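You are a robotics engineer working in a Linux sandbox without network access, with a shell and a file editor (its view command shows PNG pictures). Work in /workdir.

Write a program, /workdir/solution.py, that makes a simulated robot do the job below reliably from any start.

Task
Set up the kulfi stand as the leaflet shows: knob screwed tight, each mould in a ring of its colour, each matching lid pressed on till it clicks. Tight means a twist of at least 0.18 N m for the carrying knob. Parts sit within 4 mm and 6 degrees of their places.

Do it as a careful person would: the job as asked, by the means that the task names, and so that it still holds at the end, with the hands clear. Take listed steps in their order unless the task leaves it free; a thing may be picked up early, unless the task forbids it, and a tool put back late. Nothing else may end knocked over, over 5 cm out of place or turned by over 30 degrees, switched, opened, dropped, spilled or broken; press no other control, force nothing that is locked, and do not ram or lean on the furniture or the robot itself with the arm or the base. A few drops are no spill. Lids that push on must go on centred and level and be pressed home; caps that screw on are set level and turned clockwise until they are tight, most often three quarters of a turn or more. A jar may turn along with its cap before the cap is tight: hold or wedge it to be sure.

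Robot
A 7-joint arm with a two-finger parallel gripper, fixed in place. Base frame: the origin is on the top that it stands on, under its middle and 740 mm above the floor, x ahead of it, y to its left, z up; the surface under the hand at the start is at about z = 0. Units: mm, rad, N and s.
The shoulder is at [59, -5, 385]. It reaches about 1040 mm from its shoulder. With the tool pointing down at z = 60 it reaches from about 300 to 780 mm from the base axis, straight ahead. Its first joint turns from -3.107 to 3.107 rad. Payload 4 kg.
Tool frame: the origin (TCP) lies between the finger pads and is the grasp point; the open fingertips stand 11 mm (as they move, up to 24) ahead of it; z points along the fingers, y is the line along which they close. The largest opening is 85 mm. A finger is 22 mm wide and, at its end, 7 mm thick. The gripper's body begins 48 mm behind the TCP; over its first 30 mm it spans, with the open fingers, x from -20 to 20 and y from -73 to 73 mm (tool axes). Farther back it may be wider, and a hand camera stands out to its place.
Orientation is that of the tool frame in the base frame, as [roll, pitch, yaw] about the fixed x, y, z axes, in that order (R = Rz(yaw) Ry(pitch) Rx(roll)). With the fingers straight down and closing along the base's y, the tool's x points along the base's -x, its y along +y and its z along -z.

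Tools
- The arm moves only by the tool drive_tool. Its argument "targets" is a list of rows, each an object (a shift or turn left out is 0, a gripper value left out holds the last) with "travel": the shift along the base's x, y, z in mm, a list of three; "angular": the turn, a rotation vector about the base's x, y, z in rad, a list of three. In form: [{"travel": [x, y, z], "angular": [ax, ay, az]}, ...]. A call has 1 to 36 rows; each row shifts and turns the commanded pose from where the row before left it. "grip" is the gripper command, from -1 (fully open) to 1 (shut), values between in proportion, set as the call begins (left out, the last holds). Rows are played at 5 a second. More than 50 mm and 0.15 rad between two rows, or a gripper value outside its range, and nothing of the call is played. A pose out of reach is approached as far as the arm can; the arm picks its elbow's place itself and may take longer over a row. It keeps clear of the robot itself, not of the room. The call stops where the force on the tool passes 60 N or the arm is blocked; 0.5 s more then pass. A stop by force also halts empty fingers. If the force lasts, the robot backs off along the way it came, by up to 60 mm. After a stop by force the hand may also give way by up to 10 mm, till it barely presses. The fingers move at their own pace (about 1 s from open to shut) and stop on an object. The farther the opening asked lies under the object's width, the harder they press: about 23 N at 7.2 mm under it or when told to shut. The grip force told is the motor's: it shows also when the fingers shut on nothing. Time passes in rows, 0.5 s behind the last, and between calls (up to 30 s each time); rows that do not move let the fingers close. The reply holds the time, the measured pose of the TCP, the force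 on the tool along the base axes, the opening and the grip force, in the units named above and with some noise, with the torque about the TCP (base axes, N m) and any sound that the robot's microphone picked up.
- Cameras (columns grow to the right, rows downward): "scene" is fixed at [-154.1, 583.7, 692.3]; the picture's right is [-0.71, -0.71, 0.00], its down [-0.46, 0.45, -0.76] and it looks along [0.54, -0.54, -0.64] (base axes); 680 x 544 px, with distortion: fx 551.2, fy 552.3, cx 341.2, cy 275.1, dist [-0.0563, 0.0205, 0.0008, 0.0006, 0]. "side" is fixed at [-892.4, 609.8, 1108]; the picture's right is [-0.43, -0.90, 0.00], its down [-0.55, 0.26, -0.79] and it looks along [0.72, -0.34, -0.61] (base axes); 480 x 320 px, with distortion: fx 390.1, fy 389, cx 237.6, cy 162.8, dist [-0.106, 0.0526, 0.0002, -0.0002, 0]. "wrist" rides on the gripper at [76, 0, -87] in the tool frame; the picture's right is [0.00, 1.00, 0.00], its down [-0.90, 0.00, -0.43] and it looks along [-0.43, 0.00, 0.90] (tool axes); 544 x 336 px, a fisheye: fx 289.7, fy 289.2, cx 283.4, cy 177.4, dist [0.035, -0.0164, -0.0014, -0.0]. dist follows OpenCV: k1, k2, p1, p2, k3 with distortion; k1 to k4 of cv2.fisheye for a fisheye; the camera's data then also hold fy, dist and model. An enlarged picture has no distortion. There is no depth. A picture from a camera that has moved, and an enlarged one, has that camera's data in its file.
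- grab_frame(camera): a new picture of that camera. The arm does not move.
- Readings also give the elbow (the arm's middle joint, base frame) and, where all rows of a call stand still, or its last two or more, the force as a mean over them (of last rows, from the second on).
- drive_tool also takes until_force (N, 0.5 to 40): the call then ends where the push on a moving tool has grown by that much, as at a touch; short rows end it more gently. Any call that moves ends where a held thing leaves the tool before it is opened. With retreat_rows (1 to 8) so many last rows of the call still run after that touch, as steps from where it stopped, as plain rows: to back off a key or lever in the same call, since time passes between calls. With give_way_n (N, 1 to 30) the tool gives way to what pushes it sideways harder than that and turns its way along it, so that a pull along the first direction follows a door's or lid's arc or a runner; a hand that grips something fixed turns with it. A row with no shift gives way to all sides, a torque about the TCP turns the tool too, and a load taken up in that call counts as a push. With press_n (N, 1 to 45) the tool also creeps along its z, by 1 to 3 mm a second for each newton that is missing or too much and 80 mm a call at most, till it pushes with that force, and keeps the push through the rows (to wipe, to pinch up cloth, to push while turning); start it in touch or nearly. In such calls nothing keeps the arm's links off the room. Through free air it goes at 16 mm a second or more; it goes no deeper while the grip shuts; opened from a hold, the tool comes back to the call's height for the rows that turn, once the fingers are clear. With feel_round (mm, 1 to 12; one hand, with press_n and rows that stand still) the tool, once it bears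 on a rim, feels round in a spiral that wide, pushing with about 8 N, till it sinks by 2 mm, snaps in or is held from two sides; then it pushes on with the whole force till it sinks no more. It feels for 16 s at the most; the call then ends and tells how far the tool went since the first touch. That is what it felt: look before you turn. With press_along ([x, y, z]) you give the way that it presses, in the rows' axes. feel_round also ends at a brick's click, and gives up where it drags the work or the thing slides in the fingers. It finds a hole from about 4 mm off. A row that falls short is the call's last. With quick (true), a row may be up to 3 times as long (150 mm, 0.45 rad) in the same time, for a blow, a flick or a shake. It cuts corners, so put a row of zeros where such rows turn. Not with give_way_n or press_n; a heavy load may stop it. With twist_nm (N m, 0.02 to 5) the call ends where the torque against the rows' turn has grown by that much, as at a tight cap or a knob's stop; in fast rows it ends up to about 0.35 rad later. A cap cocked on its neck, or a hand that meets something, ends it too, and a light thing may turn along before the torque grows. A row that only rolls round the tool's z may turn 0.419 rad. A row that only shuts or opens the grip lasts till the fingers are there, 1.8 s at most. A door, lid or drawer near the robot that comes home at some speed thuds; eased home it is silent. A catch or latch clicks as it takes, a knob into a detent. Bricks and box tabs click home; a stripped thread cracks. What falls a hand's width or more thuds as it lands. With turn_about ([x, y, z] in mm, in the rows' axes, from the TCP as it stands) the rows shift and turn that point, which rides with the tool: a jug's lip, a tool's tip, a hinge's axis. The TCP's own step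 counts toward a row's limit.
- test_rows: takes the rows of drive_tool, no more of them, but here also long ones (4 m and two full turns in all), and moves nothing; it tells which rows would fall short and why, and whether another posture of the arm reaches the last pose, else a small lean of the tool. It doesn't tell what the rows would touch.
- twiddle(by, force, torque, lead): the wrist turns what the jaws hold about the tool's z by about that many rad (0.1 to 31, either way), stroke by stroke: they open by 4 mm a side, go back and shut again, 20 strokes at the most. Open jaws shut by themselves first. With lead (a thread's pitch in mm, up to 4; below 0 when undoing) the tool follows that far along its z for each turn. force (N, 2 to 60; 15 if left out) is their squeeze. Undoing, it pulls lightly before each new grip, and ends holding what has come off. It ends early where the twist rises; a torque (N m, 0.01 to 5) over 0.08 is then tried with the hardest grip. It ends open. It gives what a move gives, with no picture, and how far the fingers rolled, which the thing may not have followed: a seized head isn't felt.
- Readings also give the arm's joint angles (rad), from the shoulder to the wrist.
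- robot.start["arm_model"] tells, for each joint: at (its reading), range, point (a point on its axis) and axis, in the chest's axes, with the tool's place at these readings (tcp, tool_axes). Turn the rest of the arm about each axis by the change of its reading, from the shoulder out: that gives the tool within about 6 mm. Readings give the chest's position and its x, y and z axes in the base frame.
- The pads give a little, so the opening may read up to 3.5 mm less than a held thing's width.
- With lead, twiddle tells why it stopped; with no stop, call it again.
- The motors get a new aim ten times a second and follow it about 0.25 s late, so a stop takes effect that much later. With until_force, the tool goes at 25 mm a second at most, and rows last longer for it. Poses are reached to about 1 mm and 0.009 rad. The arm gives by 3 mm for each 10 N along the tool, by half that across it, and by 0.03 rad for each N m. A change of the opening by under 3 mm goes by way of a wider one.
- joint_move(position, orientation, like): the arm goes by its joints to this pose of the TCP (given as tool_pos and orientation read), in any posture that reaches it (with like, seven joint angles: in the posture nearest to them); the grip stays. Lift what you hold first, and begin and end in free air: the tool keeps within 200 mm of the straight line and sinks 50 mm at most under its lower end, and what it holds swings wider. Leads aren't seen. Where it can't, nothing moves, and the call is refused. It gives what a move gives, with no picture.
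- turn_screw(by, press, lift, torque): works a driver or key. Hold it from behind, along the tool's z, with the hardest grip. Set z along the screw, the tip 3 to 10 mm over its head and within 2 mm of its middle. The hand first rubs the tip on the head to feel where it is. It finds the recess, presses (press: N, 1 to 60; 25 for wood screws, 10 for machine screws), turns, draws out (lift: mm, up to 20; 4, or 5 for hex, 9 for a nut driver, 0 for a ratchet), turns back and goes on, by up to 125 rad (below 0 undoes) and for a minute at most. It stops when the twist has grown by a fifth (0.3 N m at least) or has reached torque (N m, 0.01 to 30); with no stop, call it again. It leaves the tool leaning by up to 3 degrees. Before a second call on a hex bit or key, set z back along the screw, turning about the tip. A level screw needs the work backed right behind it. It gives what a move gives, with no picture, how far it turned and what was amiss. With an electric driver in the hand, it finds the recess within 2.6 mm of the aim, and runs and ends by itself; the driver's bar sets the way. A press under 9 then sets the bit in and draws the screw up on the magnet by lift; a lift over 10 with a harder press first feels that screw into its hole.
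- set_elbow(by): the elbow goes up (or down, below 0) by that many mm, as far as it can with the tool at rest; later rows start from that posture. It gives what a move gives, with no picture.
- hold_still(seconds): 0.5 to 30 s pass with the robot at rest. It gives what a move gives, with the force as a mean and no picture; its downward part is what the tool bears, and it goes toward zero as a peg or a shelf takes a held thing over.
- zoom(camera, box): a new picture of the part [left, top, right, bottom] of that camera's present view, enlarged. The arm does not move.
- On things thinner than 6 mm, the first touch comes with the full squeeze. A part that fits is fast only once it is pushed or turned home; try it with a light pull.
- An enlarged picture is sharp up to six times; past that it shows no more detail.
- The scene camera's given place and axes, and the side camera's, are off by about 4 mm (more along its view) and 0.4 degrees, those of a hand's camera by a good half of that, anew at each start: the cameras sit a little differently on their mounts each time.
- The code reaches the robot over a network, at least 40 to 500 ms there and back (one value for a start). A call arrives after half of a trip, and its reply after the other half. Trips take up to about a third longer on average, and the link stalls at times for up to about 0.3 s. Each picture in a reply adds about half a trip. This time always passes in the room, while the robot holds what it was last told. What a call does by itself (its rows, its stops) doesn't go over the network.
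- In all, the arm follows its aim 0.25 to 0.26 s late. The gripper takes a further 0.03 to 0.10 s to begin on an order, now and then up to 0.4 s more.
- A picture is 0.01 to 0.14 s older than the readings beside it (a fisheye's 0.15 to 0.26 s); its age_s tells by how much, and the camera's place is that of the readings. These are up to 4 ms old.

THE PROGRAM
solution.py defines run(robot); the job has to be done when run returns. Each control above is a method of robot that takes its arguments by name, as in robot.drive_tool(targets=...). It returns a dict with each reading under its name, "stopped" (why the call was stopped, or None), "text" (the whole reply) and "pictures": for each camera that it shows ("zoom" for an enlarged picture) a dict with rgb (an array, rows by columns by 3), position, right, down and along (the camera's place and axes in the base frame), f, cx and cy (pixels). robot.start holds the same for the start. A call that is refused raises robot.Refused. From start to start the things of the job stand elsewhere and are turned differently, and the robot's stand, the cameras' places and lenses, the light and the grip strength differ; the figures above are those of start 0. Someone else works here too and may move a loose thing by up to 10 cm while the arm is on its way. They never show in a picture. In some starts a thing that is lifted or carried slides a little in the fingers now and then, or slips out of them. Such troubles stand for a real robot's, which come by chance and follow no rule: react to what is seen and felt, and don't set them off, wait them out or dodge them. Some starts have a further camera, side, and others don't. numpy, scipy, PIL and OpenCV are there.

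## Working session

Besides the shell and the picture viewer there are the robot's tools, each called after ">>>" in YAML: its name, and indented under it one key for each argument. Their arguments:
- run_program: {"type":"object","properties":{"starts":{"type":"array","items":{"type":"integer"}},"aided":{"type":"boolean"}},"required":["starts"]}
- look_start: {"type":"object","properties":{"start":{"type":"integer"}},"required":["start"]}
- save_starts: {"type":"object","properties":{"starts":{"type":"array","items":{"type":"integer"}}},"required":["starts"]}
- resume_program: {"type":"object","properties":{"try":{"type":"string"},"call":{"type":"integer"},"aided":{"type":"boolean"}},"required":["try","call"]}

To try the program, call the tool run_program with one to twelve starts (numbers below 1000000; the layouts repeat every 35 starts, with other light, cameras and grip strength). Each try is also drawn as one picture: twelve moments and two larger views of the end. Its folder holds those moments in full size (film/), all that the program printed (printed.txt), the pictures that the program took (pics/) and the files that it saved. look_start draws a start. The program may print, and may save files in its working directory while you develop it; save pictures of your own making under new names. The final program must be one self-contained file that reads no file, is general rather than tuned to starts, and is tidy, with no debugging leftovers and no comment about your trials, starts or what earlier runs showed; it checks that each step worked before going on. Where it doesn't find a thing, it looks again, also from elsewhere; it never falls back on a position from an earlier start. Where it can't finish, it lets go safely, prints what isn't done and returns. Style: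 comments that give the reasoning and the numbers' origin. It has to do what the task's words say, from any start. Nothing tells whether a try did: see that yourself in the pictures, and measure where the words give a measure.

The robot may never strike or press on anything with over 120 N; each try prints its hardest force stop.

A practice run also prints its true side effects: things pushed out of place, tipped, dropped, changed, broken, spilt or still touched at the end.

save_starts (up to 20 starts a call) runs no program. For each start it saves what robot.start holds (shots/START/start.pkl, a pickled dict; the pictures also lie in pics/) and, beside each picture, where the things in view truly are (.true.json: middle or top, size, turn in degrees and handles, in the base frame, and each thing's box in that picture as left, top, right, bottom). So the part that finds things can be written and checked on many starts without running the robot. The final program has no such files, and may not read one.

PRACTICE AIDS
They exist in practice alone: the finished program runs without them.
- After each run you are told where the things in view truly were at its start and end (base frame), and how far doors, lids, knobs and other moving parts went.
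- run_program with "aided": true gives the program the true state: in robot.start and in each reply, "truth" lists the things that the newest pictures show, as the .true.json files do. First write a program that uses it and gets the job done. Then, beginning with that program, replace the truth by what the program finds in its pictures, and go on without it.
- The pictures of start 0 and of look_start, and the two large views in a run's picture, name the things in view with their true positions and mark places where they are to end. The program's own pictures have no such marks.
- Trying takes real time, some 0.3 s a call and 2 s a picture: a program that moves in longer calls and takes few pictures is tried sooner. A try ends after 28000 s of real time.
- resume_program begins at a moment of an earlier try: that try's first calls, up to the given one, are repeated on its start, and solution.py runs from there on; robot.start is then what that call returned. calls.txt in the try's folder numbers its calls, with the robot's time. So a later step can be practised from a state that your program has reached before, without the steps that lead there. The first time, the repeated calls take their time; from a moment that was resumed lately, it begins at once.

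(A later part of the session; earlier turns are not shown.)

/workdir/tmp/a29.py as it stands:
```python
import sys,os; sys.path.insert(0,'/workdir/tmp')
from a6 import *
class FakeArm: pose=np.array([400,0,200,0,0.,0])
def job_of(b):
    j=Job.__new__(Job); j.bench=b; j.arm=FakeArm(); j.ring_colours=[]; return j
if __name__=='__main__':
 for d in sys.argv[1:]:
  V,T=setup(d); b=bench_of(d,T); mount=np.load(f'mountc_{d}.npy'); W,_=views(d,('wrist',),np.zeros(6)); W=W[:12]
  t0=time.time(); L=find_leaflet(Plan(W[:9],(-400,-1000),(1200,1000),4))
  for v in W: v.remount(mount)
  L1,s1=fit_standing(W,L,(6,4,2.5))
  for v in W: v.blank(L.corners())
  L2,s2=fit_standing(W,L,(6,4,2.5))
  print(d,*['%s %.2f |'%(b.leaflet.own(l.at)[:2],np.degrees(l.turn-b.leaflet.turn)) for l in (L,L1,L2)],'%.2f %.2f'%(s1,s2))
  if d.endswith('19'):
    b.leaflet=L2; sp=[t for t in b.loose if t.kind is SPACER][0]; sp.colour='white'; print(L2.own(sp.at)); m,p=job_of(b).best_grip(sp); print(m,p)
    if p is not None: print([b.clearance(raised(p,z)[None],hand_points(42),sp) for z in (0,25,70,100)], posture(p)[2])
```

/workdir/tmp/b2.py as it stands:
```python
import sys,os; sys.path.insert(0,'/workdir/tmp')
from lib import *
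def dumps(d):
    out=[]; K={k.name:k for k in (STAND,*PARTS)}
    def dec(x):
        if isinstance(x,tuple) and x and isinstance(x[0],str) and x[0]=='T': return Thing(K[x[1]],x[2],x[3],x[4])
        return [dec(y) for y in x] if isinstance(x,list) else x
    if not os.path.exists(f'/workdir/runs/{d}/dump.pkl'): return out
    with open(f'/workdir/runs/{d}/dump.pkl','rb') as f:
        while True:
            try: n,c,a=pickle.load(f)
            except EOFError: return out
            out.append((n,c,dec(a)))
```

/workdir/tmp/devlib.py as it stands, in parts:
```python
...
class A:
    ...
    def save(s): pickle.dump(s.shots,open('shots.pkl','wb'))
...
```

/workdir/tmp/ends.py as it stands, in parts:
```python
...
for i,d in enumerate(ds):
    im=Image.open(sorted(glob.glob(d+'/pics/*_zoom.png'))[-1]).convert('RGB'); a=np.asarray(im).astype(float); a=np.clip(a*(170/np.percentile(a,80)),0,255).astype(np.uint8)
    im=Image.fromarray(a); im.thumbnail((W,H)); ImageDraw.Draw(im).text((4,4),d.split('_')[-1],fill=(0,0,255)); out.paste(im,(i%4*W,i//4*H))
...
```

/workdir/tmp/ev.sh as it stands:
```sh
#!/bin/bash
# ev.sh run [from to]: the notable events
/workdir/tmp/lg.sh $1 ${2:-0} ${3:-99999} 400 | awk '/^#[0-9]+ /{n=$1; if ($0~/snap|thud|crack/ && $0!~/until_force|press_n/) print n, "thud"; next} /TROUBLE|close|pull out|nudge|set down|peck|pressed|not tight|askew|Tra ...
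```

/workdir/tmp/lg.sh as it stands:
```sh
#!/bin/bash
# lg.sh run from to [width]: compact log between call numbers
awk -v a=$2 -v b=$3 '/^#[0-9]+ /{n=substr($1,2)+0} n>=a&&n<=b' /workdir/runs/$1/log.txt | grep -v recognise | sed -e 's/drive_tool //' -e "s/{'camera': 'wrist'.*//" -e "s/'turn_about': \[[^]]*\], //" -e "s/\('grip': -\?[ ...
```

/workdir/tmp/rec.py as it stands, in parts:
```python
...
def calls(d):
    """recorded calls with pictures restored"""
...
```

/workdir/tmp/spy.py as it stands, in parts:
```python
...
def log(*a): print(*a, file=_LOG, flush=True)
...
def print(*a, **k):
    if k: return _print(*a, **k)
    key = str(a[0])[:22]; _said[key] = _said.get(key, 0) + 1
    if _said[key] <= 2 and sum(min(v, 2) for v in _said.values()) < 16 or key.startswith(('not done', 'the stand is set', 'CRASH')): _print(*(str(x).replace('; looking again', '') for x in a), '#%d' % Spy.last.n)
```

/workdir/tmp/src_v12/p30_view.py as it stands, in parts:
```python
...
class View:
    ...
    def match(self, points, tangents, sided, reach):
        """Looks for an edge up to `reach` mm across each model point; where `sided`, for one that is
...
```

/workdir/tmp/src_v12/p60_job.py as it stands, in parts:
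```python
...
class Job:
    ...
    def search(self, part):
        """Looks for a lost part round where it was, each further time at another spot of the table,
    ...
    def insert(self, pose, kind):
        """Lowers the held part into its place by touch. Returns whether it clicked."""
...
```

```bash
cd /workdir && cp tmp/final_v12.py solution.py; tmp/lg.sh 051_start155 246 292 190 | grep -v "grab_frame\|zoom\|seen\|stand \[" | cut -c1-190 | head -48; echo; W=170 tmp/ev.sh 051_start152 360 530
```

```text
#246 {until_force: 6, n: 4, d: [1.4, 1.0, -33.4]} t 456.8 [522.0, 586.2, 106.6] F [0.1, -0.4, 0.3] Mz 0.03 w 57.5  
#247 {until_force: 6, n: 1, d: [-0.6, 0.1, -22.3]} t 458.3 [520.8, 586.5, 83.9] F [0.0, -0.1, 0.1] Mz 0.01 w 57.5  
#248 {grip: 1.0, n: 1, } t 460.0 [521.0, 586.6, 85.1] F [1.2, 0.5, 1.1] Mz 0.0 w 42.9  
#249 {n: 3, d: [0.0, 0.0, 18.0]} t 461.2 [521.3, 586.0, 101.9] F [0.7, -0.5, -0.6] Mz -0.02 w 42.1  
place pink mould [396.93 248.22   7.  ] merit 20.9 [398.22 248.77  92.33   1.68  -0.     0.  ]
#250 {n: 19, d: [-123.1, -337.2, 87.4]} t 466.4 [397.9, 248.7, 189.6] F [0.6, -0.3, -0.5] Mz -0.01 w 42.1  
   held pink mould moved [ 1.07 -0.27 -0.02] axis [0.   0.01 0.  ] 0.45 err [6.6, 0.4, 0.3]
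TROUBLE the pink mould is not to be made out in the hand
#252 {until_force: 10, n: 1, d: [0.0, 0.0, 1.0]} t 468.3 [398.1, 248.8, 191.0] F [-0.2, -0.1, -0.7] Mz 0.01 w 42.1  
place pink mould [396.93 248.22   7.  ] merit 20.3 [396.76 246.83  92.33  -0.41  -0.     0.  ]
#253 {n: 19, d: [-1.3, -2.0, -1.7]} t 472.9 [396.0, 246.6, 189.8] F [-0.6, -0.7, -0.8] Mz -0.02 w 42.1  
   held pink mould moved [14.06 -0.88 -1.22] axis [-0.17 -0.01  0.02] 0.67 err [3.2, -7.2, 1.1]
place pink mould [397.07 247.91   7.  ] merit 19.8 [396.96 245.38  92.26  -0.54  -0.18   0.  ]
#255 {n: 5, d: [1.0, -1.2, -0.5]} t 476.0 [396.9, 246.2, 189.6] F [-0.2, -0.7, 0.1] Mz 0.0 w 42.1  
   held pink mould moved [-0.28 -0.96  0.04] axis [ 0.    0.01 -0.  ] 0.61 err [2.6, -7.0, 0.3]
#257 {until_force: 6, n: 6, d: [-0.2, -1.6, -52.3]} t 480.6 [397.6, 244.9, 136.5] F [-0.4, -0.6, 0.5] Mz 0.03 w 42.1  
#258 {n: 1, d: [-0.7, 0.2, 0.5]} t 481.4 [396.3, 244.9, 136.6] F [-0.5, 0.5, 0.7] Mz 0.01 w 42.1  
#259 {until_force: 4, n: 3, d: [0.0, 0.0, -50.3]} t 482.6 [397.1, 245.3, 133.0] F [0.1, 0.1, -0.3] Mz -0.01 w 41.7 stopped in row 1: the force on the tool changed by as much as was asked; th
   peck at 40.7
#260 {n: 1, d: [0.0, 0.0, 5.0]} t 483.4 [396.4, 244.7, 138.4] F [-0.2, 0.4, 0.1] Mz -0.04 w 41.3  
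#261 {n: 1, d: [1.5, 0.3, 0.0]} t 484.2 [398.0, 244.7, 138.8] F [0.1, 0.1, 0.5] Mz -0.01 w 41.3  
#262 {until_force: 4, n: 3, d: [0.0, 0.0, -52.5]} t 485.4 [397.7, 245.5, 131.9] F [0.9, 0.0, 0.9] Mz 0.0 w 40.6 stopped in row 1: the force on the tool changed by as much as was asked; the c
   peck at 39.6
#263 {n: 1, d: [0.0, 0.0, 5.0]} t 486.2 [398.2, 244.1, 137.4] F [0.2, -0.6, -1.1] Mz 0.0 w 40.6  
#264 {n: 1, d: [-2.6, 0.5, 0.0]} t 487.1 [394.7, 245.1, 137.0] F [-0.4, -0.8, 0.2] Mz -0.01 w 40.6  
#265 {until_force: 4, n: 3, d: [0.0, 0.0, -50.7]} t 488.3 [395.4, 245.9, 132.4] F [-0.1, 0.5, -0.5] Mz -0.03 w 39.5 stopped in row 1: the force on the tool changed by as much as was asked; t
   peck at 40.1
#266 {n: 1, d: [0.0, 0.0, 5.0]} t 489.1 [395.2, 245.3, 137.4] F [0.7, -1.2, 0.3] Mz -0.01 w 39.5  
#267 {n: 1, d: [1.6, 0.8, 0.0]} t 489.9 [396.9, 246.5, 137.1] F [0.7, 0.7, -0.1] Mz 0.01 w 39.5  
#268 {until_force: 4, n: 3, d: [0.0, 0.0, -50.8]} t 491.1 [396.8, 246.4, 130.7] F [-0.1, 0.5, 0.0] Mz 0.0 w 39.1 stopped in row 1: the force on the tool changed by as much as was asked; the 
   peck at 38.4
#269 {n: 1, d: [0.0, 0.0, 5.0]} t 492.0 [397.0, 246.4, 136.2] F [0.0, -0.8, 0.6] Mz 0.02 w 39.1  
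#270 {n: 1, d: [-1.1, -2.4, 0.0]} t 492.8 [395.8, 243.1, 135.8] F [0.7, 1.0, 0.5] Mz -0.04 w 39.1  
#271 {until_force: 4, n: 2, d: [0.0, 0.0, -49.5]} t 494.0 [396.1, 243.5, 130.7] F [0.4, -0.6, 0.6] Mz 0.02 w 38.7 stopped in row 1: the force on the tool changed by as much as was asked; the
   peck at 38.4
#272 {n: 1, d: [0.0, 0.0, 5.0]} t 494.8 [395.7, 243.5, 135.9] F [0.2, 0.7, 0.7] Mz -0.01 w 38.7  
#273 {n: 1, d: [-0.2, 2.0, -0.0]} t 495.6 [395.1, 246.2, 136.1] F [-0.1, 0.5, -0.5] Mz -0.01 w 38.7  
#274 {until_force: 4, n: 2, d: [0.0, 0.0, -49.8]} t 496.9 [396.0, 246.2, 130.3] F [0.7, 0.1, 0.0] Mz 0.03 w 38.7 stopped in row 1: the force on the tool changed by as much as was asked; the 
   peck at 38.0
#275 {n: 1, d: [0.0, 0.0, 5.0]} t 497.8 [395.5, 245.8, 135.4] F [-0.4, -0.8, -0.2] Mz 0.02 w 38.7  
#276 {n: 1, d: [1.3, -2.0, -0.0]} t 498.6 [396.5, 243.4, 135.2] F [0.1, 0.8, 0.3] Mz 0.03 w 38.7  
#277 {n: 1, d: [0.7, -0.2, 0.1]} t 499.4 [397.8, 243.5, 135.4] F [0.1, -0.2, -0.3] Mz -0.01 w 38.7  
#278 {until_force: 4, n: 2, d: [0.0, 0.0, -49.1]} t 500.6 [397.8, 243.2, 130.1] F [0.2, -0.6, 1.6] Mz 0.02 w 38.7 stopped in row 1: the force on the tool changed by as much as was asked; the
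   inserted 37.8 
TROUBLE the pink mould did not go home
#279 {until_force: 10, n: 2, d: [0.0, 0.0, 49.9]} t 503.1 [397.6, 243.9, 180.5] F [0.4, -0.9, 0.5] Mz -0.03 w 38.7  
place pink mould [397.16 248.05   7.  ] merit 13.9 [400.37 249.32  92.26   1.55  -0.18   0.  ]
#280 {n: 19, d: [2.8, 5.4, 8.8]} t 507.7 [400.6, 248.3, 187.7] F [-0.7, 0.0, -1.1] Mz 0.01 w 38.7  

#367 ! stopped in row 15: the held thing left the tool
#381 close [551.33 253. 13. ] ([549.05, 253. , 10.62]), [-0. , 0. , -0.97]), 0.93, ([0.0, -0.7, -0.4], {centre: [549.0, 254.0, 11.0], tilt: 167, 
#381 pick green lid [550.35 252. 17.62] merit -inf None
#381 pull out green lid [549.05 253. 11.29] [-0. 0. -0.97] merit 2. [553. 250. 24. 2. 0. -0. ] 46.0
#387 set down green lid -3.141592653589793 6 [559. 82. 13. ] 25. [560. 81. 27. 2. 0. 0. ]
#404 close [558.86 80. 6. ] ([558.85, 81.13, 6.25]), [-0.06, 0.08, -1. ]), 0.85, ([-0.1, -0.9, -2.7], {centre: [559.0, 82.0, 9.0], tilt: 180, 
#410 pick green lid [559.22 80. 15.05] merit -127. [545. 88. 22. -0. 1. 0. ]
#418 set down green lid -1.5707963267948966 6 [549. 103. 23. ] 19. [554. 102. 45. -0. -0. 0. ]
#435 close [514.07 110. 6. ] ([513.91, 110.86, 5.99]), [-0.02, 0.03, -1. ]), 0.82, ([-0.1, -0.1, -1.0], {centre: [514.0, 111.0, 7.0], tilt: 180, 
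#435 pick green lid [514.02 110. 13.74] merit -126. [513. 99. 26. -1. -0. 0. ]
#441 set down green lid 1.5707963267948966 6 [594. 126. 23. ] -0. [594. 138. 39. -1. 0. 0. ]
#459 close [585.78 118. 23. ] ([584.73, 118.41, 23.06]), [-0.03, -1. , -0. ]), 0.82, ([-0.3, -0.6, 0.1], {centre: [585.0, 119.0, 23.0], tilt: 90, 
#459 pick green lid [584.93 124. 23.06] merit -15. [584. 106. 36. -1. -0. 0. ]
#465 set down green lid 0.0 6 [591. 124. 0. ] 0. [591. 137. 25. -1. 0. 0. ]
#483 close [590.55 122. 6. ] ([590. , 123.57, 7.62]), [-0.02, 0.01, 1. ]), 0.92, ([-0.4, -0.4, 0.6], {centre: [591.0, 124.0, 7.0], tilt: 0, 
#493 ! the green lid is not to be made out in the hand
#503 ! the green lid did not go home
#507 ! the green lid is not to be made out in the hand
#508 set down green lid 0.0 6 [274. 376. 0. ] 27. [274. 376. 31. 3. 0. 0. ]
#525 close [274.12 377. 6. ] ([274.87, 378. , 6.76]), [0., 0., 1.]), 0.95, ([-0.1, 0.2, -0.2], {centre: [275.0, 378.0, 7.0], tilt: 0, 
```

```bash
cd /workdir && ls runs/050_start159/pics/*_zoom.png | sed 's/.*\///;s/_zoom.png//' | tr '\n' ' '; python3 - <<'EOF'
import glob,sys,numpy as np,cv2
sys.path.insert(0,'/workdir/tmp')
from PIL import Image,ImageDraw
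fs=[f for f in sorted(glob.glob('/workdir/runs/050_start159/pics/*_zoom.png')) if int(f.split('/')[-1][:3])>300][:30]
W,H=250,250; out=Image.new('RGB',(W*6,H*5))
for i,f in enumerate(fs):
    a=np.asarray(Image.open(f).convert('RGB')).astype(float); a=np.clip(a*(170/np.percentile(a,80)),0,255).astype(np.uint8)
    im=Image.fromarray(a); im.thumbnail((W,H)); ImageDraw.Draw(im).text((4,4),f.split('/')[-1][:3],fill=(0,0,255)); out.paste(im,(i%6*W,i//6*H))
out.save('/workdir/tmp/v.png')
EOF
```

```text
027 030 034 046 048 051 063 076 087 094 104 193 195 197 200 210 215 226 232 243 253 264 269 280 285 295 301 303 305 308 318 327 336 348 359 367 369 378 380 397 399 401 403 405 407 410 412 414 423 425 428 448 450 452 461 467 470 472 474 484 496 498 507 529 531 533 535 537 539 556 558 560 580 582 584 594 601 603 605 607 628 630 632 641 658 660 662 664 676 687 696 706 716 718 728 738 749 
```

View /workdir/tmp/v.png

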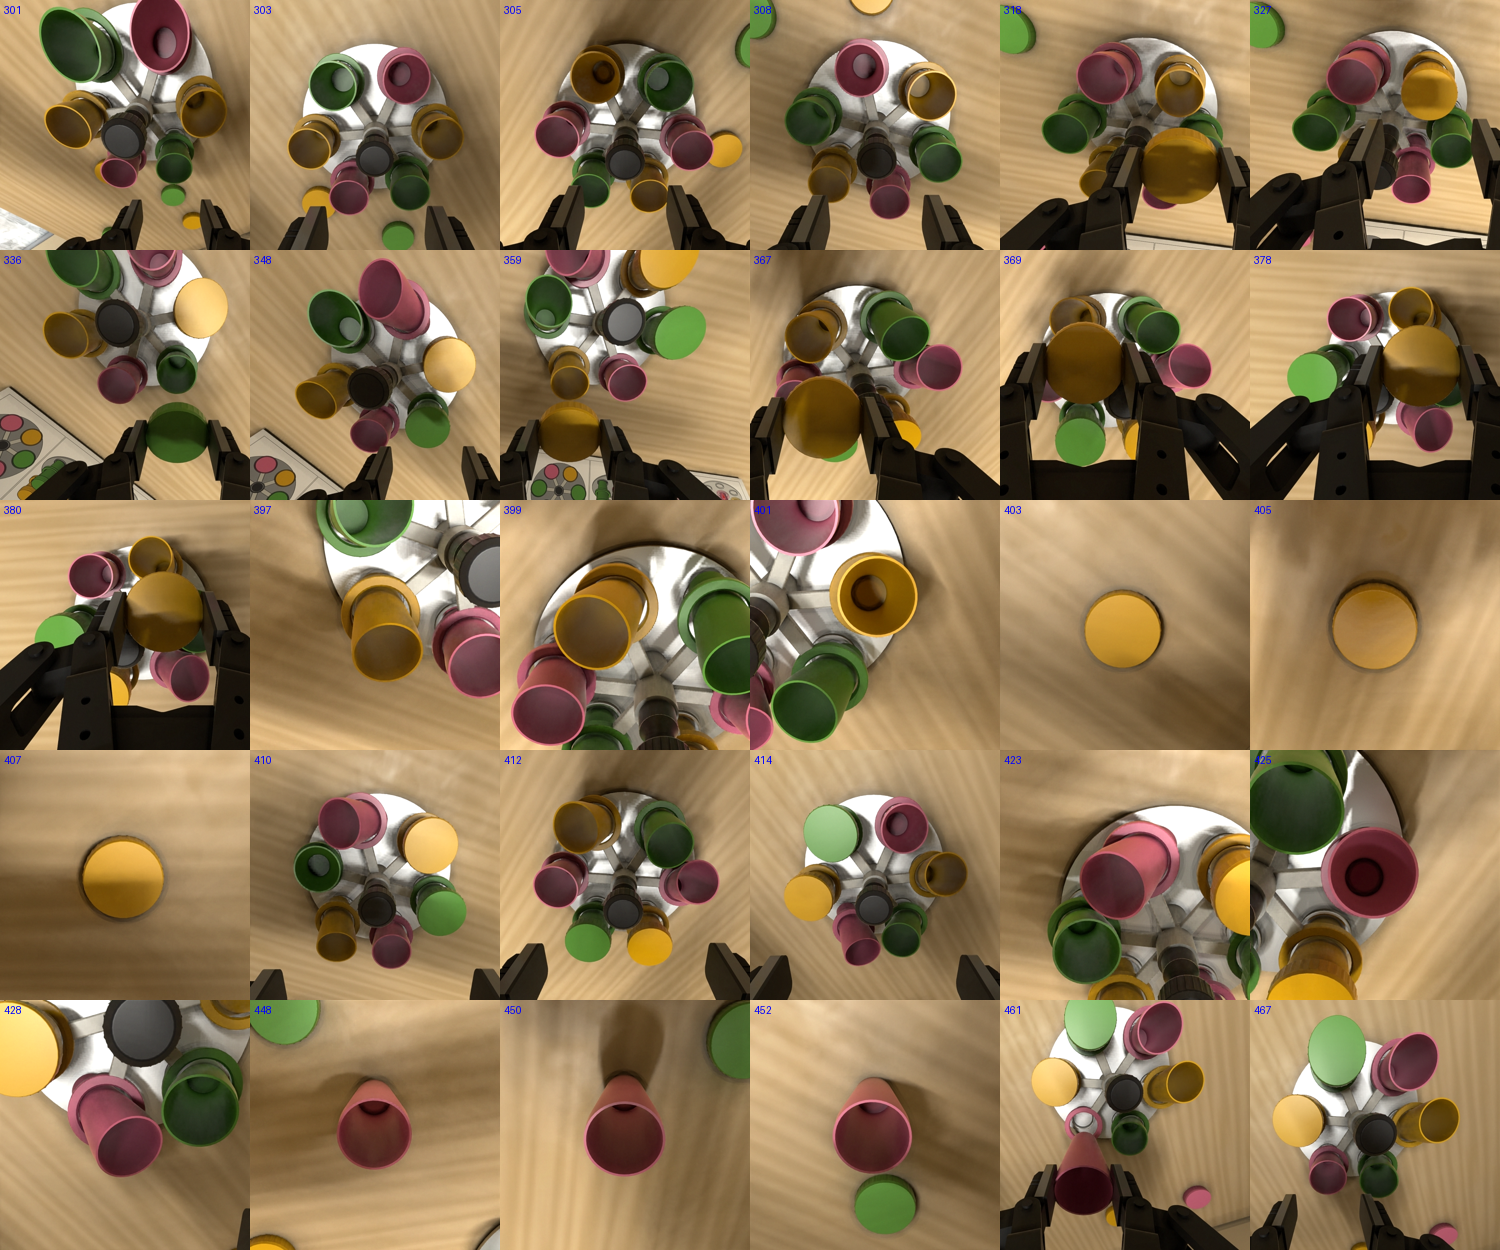

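```bash
cd /workdir && cat > tmp/h5.py <<'EOF'
import re,glob
for f in sorted(glob.glob('/workdir/runs/0[45]*/log.txt')):
    L=open(f).read().split('\n'); d=f.split('/')[3]
    if d<'041': continue
    n=0; seq=[]; cur=None
    for l in L:
        m=re.match(r'#(\d+)',l)
        if m: n=int(m[1])
        if l.startswith('pick') : cur=[]; seq.append((n,cur)) if ' lid ' in l else None
        if cur is None: continue
        m=re.match(r'place \w+ lid .*merit (\S+) (.*)',l)
        if m:
            p=m[2].strip('[]').split(); cur.append('tilt %s'%(p[4] if len(p)>4 else None))
        m=re.match(r'   held \w+ lid .*\] (\d\.\d\d) err (.*)',l)
        if m: cur.append('fit %s %s'%(m[1],m[2].replace(' ','')))
        if l.startswith('   inserted'): cur.append('ins '+l.split()[1]+('c' if 'snap' in l else ''))
        if l.startswith('TROUBLE'): cur.append('!'+('home' if 'go home' in l else 'touch' if 'force on' in l else 'INJ' if 'INJ' in l else l[8:].split('lid')[-1][:14]))
        if l.startswith('set down'): cur.append('down')
    for n,c in seq:
        if any(x in('!home','!touch') for x in c): print(d,n,' | '.join(c)[:330])
EOF
python3 tmp/h5.py; ls runs/04[1-9]*/log.txt runs/05*/log.txt | wc -l
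```

```text
044_start116 439 tilt -0.36 | fit 0.96 [-1.0,-0.6,0.1] | ins 10.0 | !home | tilt -0.38 | fit 0.89 [-1.8,-0.4,-1.1] | ins 8.5 | !home | tilt -0.45 | fit 0.93 [-1.5,0.9,-0.7] | tilt -0.35 | fit 0.94 [-1.4,1.1,-0.3] | ins 5.4 | !home | down
044_start116 498 tilt 0.24 | fit 0.95 [-0.1,-0.1,0.1] | tilt 0.22 | fit 0.91 [-0.3,-0.1,0.0] | ins 6.8 | !home | tilt 0.22 | fit 1.00 [0.1,-0.6,-0.5] | tilt 0.58 | fit 1.00 [-0.6,-0.6,0.0] | ins 4.2 | ! is not to be  | ! is not near [ | ! is not near [ | ! is not near [ | ! is not near [ | ! is not near [ | ! is not near [ | ! is not near [ | ! 
045_start127 329 tilt 0. | fit 0.96 [0.8,-0.3,-0.3] | ins 7.8 | !home | tilt -0. | fit 0.94 [1.2,0.7,-1.1] | ins 5.9 | !home | tilt 0.03 | fit 1.00 [-0.0,-0.1,0.6] | ins 0.9c
051_start152 483 tilt -0. | fit 0.40 [1.8,2.6,-46.2] | ! is not to be  | tilt -0. | fit 0.68 [1.8,0.8,-46.0] | ins -6.7 | !home | tilt 0. | fit 0.34 [5.5,-0.8,-45.9] | ! is not to be  | down
42
```

```bash
cd /workdir && tmp/lg.sh 051_start152 483 512 200 | grep -v "grab_frame\|seen\|stand \[" | cut -c1-200 | head -48; cd tmp; python3 - <<'EOF'
from c1 import *
C=calls('051_start152'); ims=[]
for n in range(484,510):
    if C[n][0] in('zoom','grab_frame'):
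        p=pic(C[n][2]); a=p['rgb'].astype(float); a=np.clip(a*(170/np.percentile(a,80)),0,255).astype(np.uint8); ims.append(cv2.resize(a,None,fx=330/a.shape[0],fy=330/a.shape[0]))
        print(n,[(t['centre'],t['tilt']) for t in C[n][2]['truth'] if t['name']=='mould lid' and t['centre'][2]>90])
from PIL import Image; Image.fromarray(np.hstack(ims)).save('v.png')
EOF
```

```text
#483 zoom 
     guesses [591. 124.   8.] [-0.  0.  1.] 0.92 112 | [591. 124.   8.] [-0.  0.  1.] 0.92 112 | [591. 123.   5.] [ 0.   0.1 -1. ] 0.56 53 | [591. 124.   5.] [ 0.1 -0.1 -1. ] 0.55 48 |
   close [590.55 122.34   6.5 ] (array([590.6 , 123.57,   7.62]), array([-0.02,  0.01,  1.  ]), 0.92, ([-0.4, -0.4, 0.6], {centre: [591.0, 124.0, 7.0], yaw: 100.0, tilt: 0, foot_top_z: [0.0, 13.0]}))
pick green lid [590.33 123.74   0.  ] merit 16.3 [590.33 123.74  24.47  -1.73   0.     0.  ]
#484 {grip: -0.50, n: 1, } t 1084.8 [590.3, 122.8, 163.5] F [0.0, -0.5, -0.5] Mz 0.03 w 64.4  
#485 {n: 4, d: [0.0, 0.9, -38.5]} t 1086.4 [590.1, 124.5, 125.1] F [-0.1, -0.6, -0.9] Mz -0.02 w 64.4  
#487 {until_force: 6, n: 5, d: [0.5, -1.0, -85.6]} t 1091.5 [591.0, 122.1, 42.1] F [0.1, 0.6, 0.2] Mz -0.01 w 64.4  
#488 {n: 1, d: [-0.3, 1.0, -1.8]} t 1092.5 [590.2, 123.3, 38.7] F [-1.0, 0.3, 0.6] Mz 0.03 w 64.4  
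#489 {until_force: 6, n: 1, d: [0.4, 0.2, -14.2]} t 1093.8 [591.4, 123.3, 25.4] F [-0.2, 0.6, -1.0] Mz 0.02 w 64.4  
#490 {grip: 1.0, n: 1, } t 1095.9 [591.2, 123.5, 25.6] F [-0.4, 0.6, 0.3] Mz -0.03 w 45.5  
#491 {n: 3, d: [0.0, 0.0, 18.0]} t 1097.3 [590.1, 124.7, 42.5] F [0.4, -0.5, -0.9] Mz 0.0 w 45.5  
place green lid [495.27 349.54  77.  ] merit 6.8 [495.27 349.69 102.6   -1.55  -0.     0.  ]
#492 {n: 13, d: [-95.4, 250.0, 129.1]} t 1101.1 [494.9, 374.8, 170.9] F [0.9, -0.2, -0.2] Mz 0.0 w 46.2  
#493 zoom 
   held green lid moved [-4.6  -2.87 -0.03] axis [ 0.1 -0.   0. ] 0.40 err [1.8, 2.6, -46.2]
TROUBLE the green lid is not to be made out in the hand
#494 {until_force: 10, n: 1, d: [0.0, 0.0, 9.1]} t 1103.3 [495.0, 374.9, 180.4] F [0.5, -1.3, 0.3] Mz -0.01 w 46.2  
place green lid [495.27 349.54  77.  ] merit 6.0 [495.2  349.42 102.6    1.07  -0.     0.  ]
#495 {n: 23, d: [-11.8, -47.4, -8.8]} t 1108.8 [483.5, 325.0, 171.1] F [0.3, 0.6, -0.9] Mz 0.02 w 46.7  
#496 zoom 
   held green lid moved [-0.22  0.38 -0.01] axis [ 0. -0.  0.] 0.68 err [1.8, 0.8, -46.0]
   fitted green mould [-0.57 -0.37 -0.  ] [0.01 0.02 1.  ] 0.81 err [0.2, -0.3, -0.0]
#497 {until_force: 6, n: 7, d: [11.8, 25.6, -55.5]} t 1114.8 [496.0, 350.0, 117.3] F [0.1, 0.1, -0.5] Mz 0.02 w 46.7  
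#498 {n: 1, d: [-0.5, 0.5, -1.2]} t 1115.8 [496.1, 351.3, 116.3] F [0.2, -0.1, -0.3] Mz 0.0 w 46.7  
#499 {n: 1, d: [-0.6, -0.4, -0.5]} t 1116.8 [494.8, 351.3, 115.1] F [0.3, -0.1, -0.1] Mz 0.02 w 46.7  
#500 {n: 1, d: [0.3, -0.4, 0.3]} t 1117.7 [494.7, 351.2, 114.9] F [-0.3, -0.4, 0.9] Mz 0.03 w 46.7  
#501 {n: 1, d: [0.4, -0.4, 0.5]} t 1118.7 [496.1, 350.9, 115.8] F [0.4, 0.0, -0.3] Mz -0.03 w 46.7  
#502 {n: 1, d: [-0.5, -0.2, -0.1]} t 1119.7 [494.6, 350.4, 115.7] F [-0.7, -0.1, -1.0] Mz 0.0 w 46.7  
#503 {until_force: 4, n: 1, d: [0.0, 0.0, -19.1]} t 1121.3 [494.4, 351.3, 95.9] F [-0.6, -0.2, 0.6] Mz 0.01 w 46.7  
   inserted -6.7 
TROUBLE the green lid did not go home
#504 {until_force: 10, n: 4, d: [0.0, 0.0, 84.1]} t 1125.5 [494.4, 350.6, 179.5] F [0.6, 0.3, -0.9] Mz -0.01 w 46.7  
place green lid [495.67 350.43  77.  ] merit 2.8 [495.75 350.06 102.59   3.3    0.     0.  ]
#505 {n: 20, d: [26.1, 3.3, -7.9]} t 1130.4 [520.3, 353.6, 171.4] F [-0.2, -1.1, 1.0] Mz 0.0 w 46.7  
#506 set_elbow {by: 300} t 1132.8 [520.0, 353.6, 172.2] F [-0.2, 0.2, -0.4] Mz -0.02 w 46.7  {out of reach, approached as far as the arm can: row 1}
#507 zoom 
   held green lid moved [-5.13 -2.66 -0.09] axis [-0.16 -0.    0.01] 0.34 err [5.5, -0.8, -45.9]
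TROUBLE the green lid is not to be made out in the hand
#508 {until_force: 10, n: 1, d: [0.0, 0.0, 7.8]} t 1135.1 [520.2, 353.4, 179.4] F [-0.5, 0.1, 0.2] Mz -0.03 w 46.7  
set down green lid 0.0 6 [274.69 376.88   0.  ] 27.404682464171394 [274.76 376.51  31.59   3.28   0.     0.  ]
#509 {n: 13, d: [-245.4, 23.1, -127.8]} t 1143.2 [274.8, 377.5, 52.7] F [0.4, 0.1, -0.6] Mz -0.01 w 46.7  
#510 {until_force: 3, n: 2, d: [0.0, 0.0, -45.0]} t 1145.9 [274.2, 377.5, 13.9] F [-0.6, -0.8, 0.7] Mz 0.02 w 47.0 stopped in row 2: the force on the tool changed by as much as was asked; the commande
#511 {grip: -0.50, n: 1, } t 1147.1 [274.4, 378.3, 15.3] F [0.2, -0.2, 3.3] Mz 0.01 w 65.6  
#512 {n: 6, d: [0.0, 0.0, 129.7]} t 1149.1 [275.6, 376.7, 142.0] F [0.4, 0.5, -0.2] Mz -0.01 w 63.8  
486 []
493 [([496.0, 376.0, 198.0], 5)]
496 [([482.0, 324.0, 198.0], 5)]
507 [([521.0, 353.0, 199.0], 4)]
```

View /workdir/tmp/v.png

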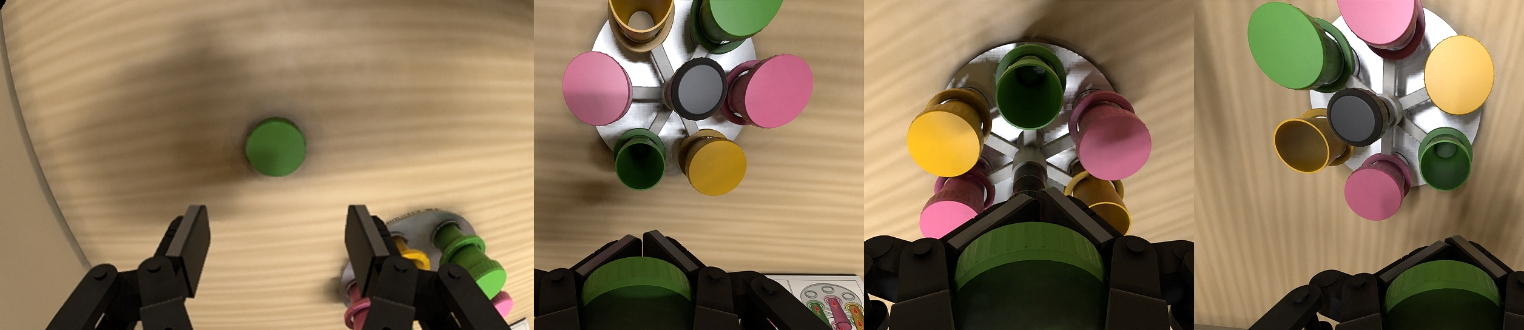

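```bash
cd /workdir && tmp/lg.sh 051_start155 236 249 200 | grep -v "grab_frame\|stand \[" | cut -c1-180 | tail -14; cat > tmp/h6.py <<'EOF'
import re,glob,collections,numpy as np
R=collections.defaultdict(list)
for f in sorted(glob.glob('/workdir/runs/0[45]*/log.txt')):
    d=f.split('/')[3]
    if d<'043': continue
    L=open(f).read().split('\n'); kind=None
    for i,l in enumerate(L):
        if l.startswith('pick '): kind=re.search('spacer|rack|knob|mould|lid',l)[0]; pose=l.split('merit')[1]
        if l.startswith('pull out'): kind=None
        m=re.match(r"#(\d+) drive_tool \{'grip': 1.0, 'n': 1.* w (\S+)",l)
        if m and kind:
            nxt=next((x for x in L[i:i+25] if x.startswith(('   held','set down','TROUBLE'))),'')
            R[kind].append((float(m[2]),d,m[1],pose,nxt)); kind=None
W=dict(spacer=24,rack=26,knob=30,mould=40,lid=46)
for k,r in R.items():
    w=np.array([x[0] for x in r]); ok=w[np.abs(w+1-W[k])<=4]; print(k,len(w),np.percentile(ok,[0,2,10,50,90,98,100]).round(1))
    for x in r:
        if W[k]+0.6<x[0]<W[k]+12: print('    ',x[0],x[1],x[2],re.sub(r'\s+',' ',x[3])[-28:],re.sub(r'\s+',' ',x[4])[-50:])
EOF
python3 tmp/h6.py
```

```text
#240 {n: 5, d: [0.0, 0.0, 71.5]} t 441.6 [393.1, 359.2, 161.7] F [0.5, 0.3, -0.4] Mz 0.03 w 47.5  
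#241 zoom 
   fitted yellow mould [ 0.03 -0.01  0.32] [0. 0. 1.] 1.00 err [0.8, -0.4, 0.3]
   done yellow mould clicked False truth ([0.8, -0.4, 0.3], {centre: [395.0, 356.0, 47.0], yaw: 14.0, tilt: 0, foot_top_z: [7.0, 87.0]})
pick pink mould [521.46 588.47   0.  ] merit -14.4 [521.15 586.24  84.3    3.     0.    -0.3 ]
#242 {grip: -0.36, n: 1, } t 444.2 [393.1, 359.2, 161.6] F [-0.4, -0.5, -0.2] Mz -0.01 w 57.5  
#243 {n: 34, d: [128.0, 227.0, -22.3]} t 451.7 [520.1, 584.8, 140.2] F [0.6, -0.1, 0.3] Mz -0.02 w 57.5  
#244 set_elbow {by: 300} t 454.2 [520.0, 585.3, 140.9] F [-0.2, -0.1, 0.1] Mz 0.01 w 57.5  {out of reach, approached as far as the arm can: row 1}
   seen pink mould [521.68 588.56   0.  ] shift 0.2 err [0.7, -0.4, 0.0]
#246 {until_force: 6, n: 4, d: [1.4, 1.0, -33.4]} t 456.8 [522.0, 586.2, 106.6] F [0.1, -0.4, 0.3] Mz 0.03 w 57.5  
#247 {until_force: 6, n: 1, d: [-0.6, 0.1, -22.3]} t 458.3 [520.8, 586.5, 83.9] F [0.0, -0.1, 0.1] Mz 0.01 w 57.5  
#248 {grip: 1.0, n: 1, } t 460.0 [521.0, 586.6, 85.1] F [1.2, 0.5, 1.1] Mz 0.0 w 42.9  
#249 {n: 3, d: [0.0, 0.0, 18.0]} t 461.2 [521.3, 586.0, 101.9] F [0.7, -0.5, -0.6] Mz -0.02 w 42.1  
place pink mould [396.93 248.22   7.  ] merit 20.9 [398.22 248.77  92.33   1.68  -0.     0.  ]
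spacer 77 [22.6 23.  23.1 23.6 24.1 24.4 24.4]
rack 45 [25.4 25.4 25.6 25.8 26.1 26.2 26.4]
knob 49 [29.3 29.3 29.4 29.8 30.2 30.4 30.6]
mould 247 [38.2 38.3 38.6 39.2 39.7 40.  42.9]
     43.3 045_start120 251 .69 586.93 84.3 3. 0. -0.3 ] TROUBLE the pink mould is not between the fingers
     42.0 045_start120 260 0.13 586.08 84.3 0. 0. 0.3 ]  axis [ 0.26 -0.01 0.04] 0.50 err [-1.4, 6.1, 1.6]
     42.9 051_start155 248 .15 586.24 84.3 3. 0. -0.3 ] -0.02] axis [0. 0.01 0. ] 0.45 err [6.6, 0.4, 0.3]
lid 242 [44.6 45.  45.3 45.7 46.1 46.2 46.3]
```

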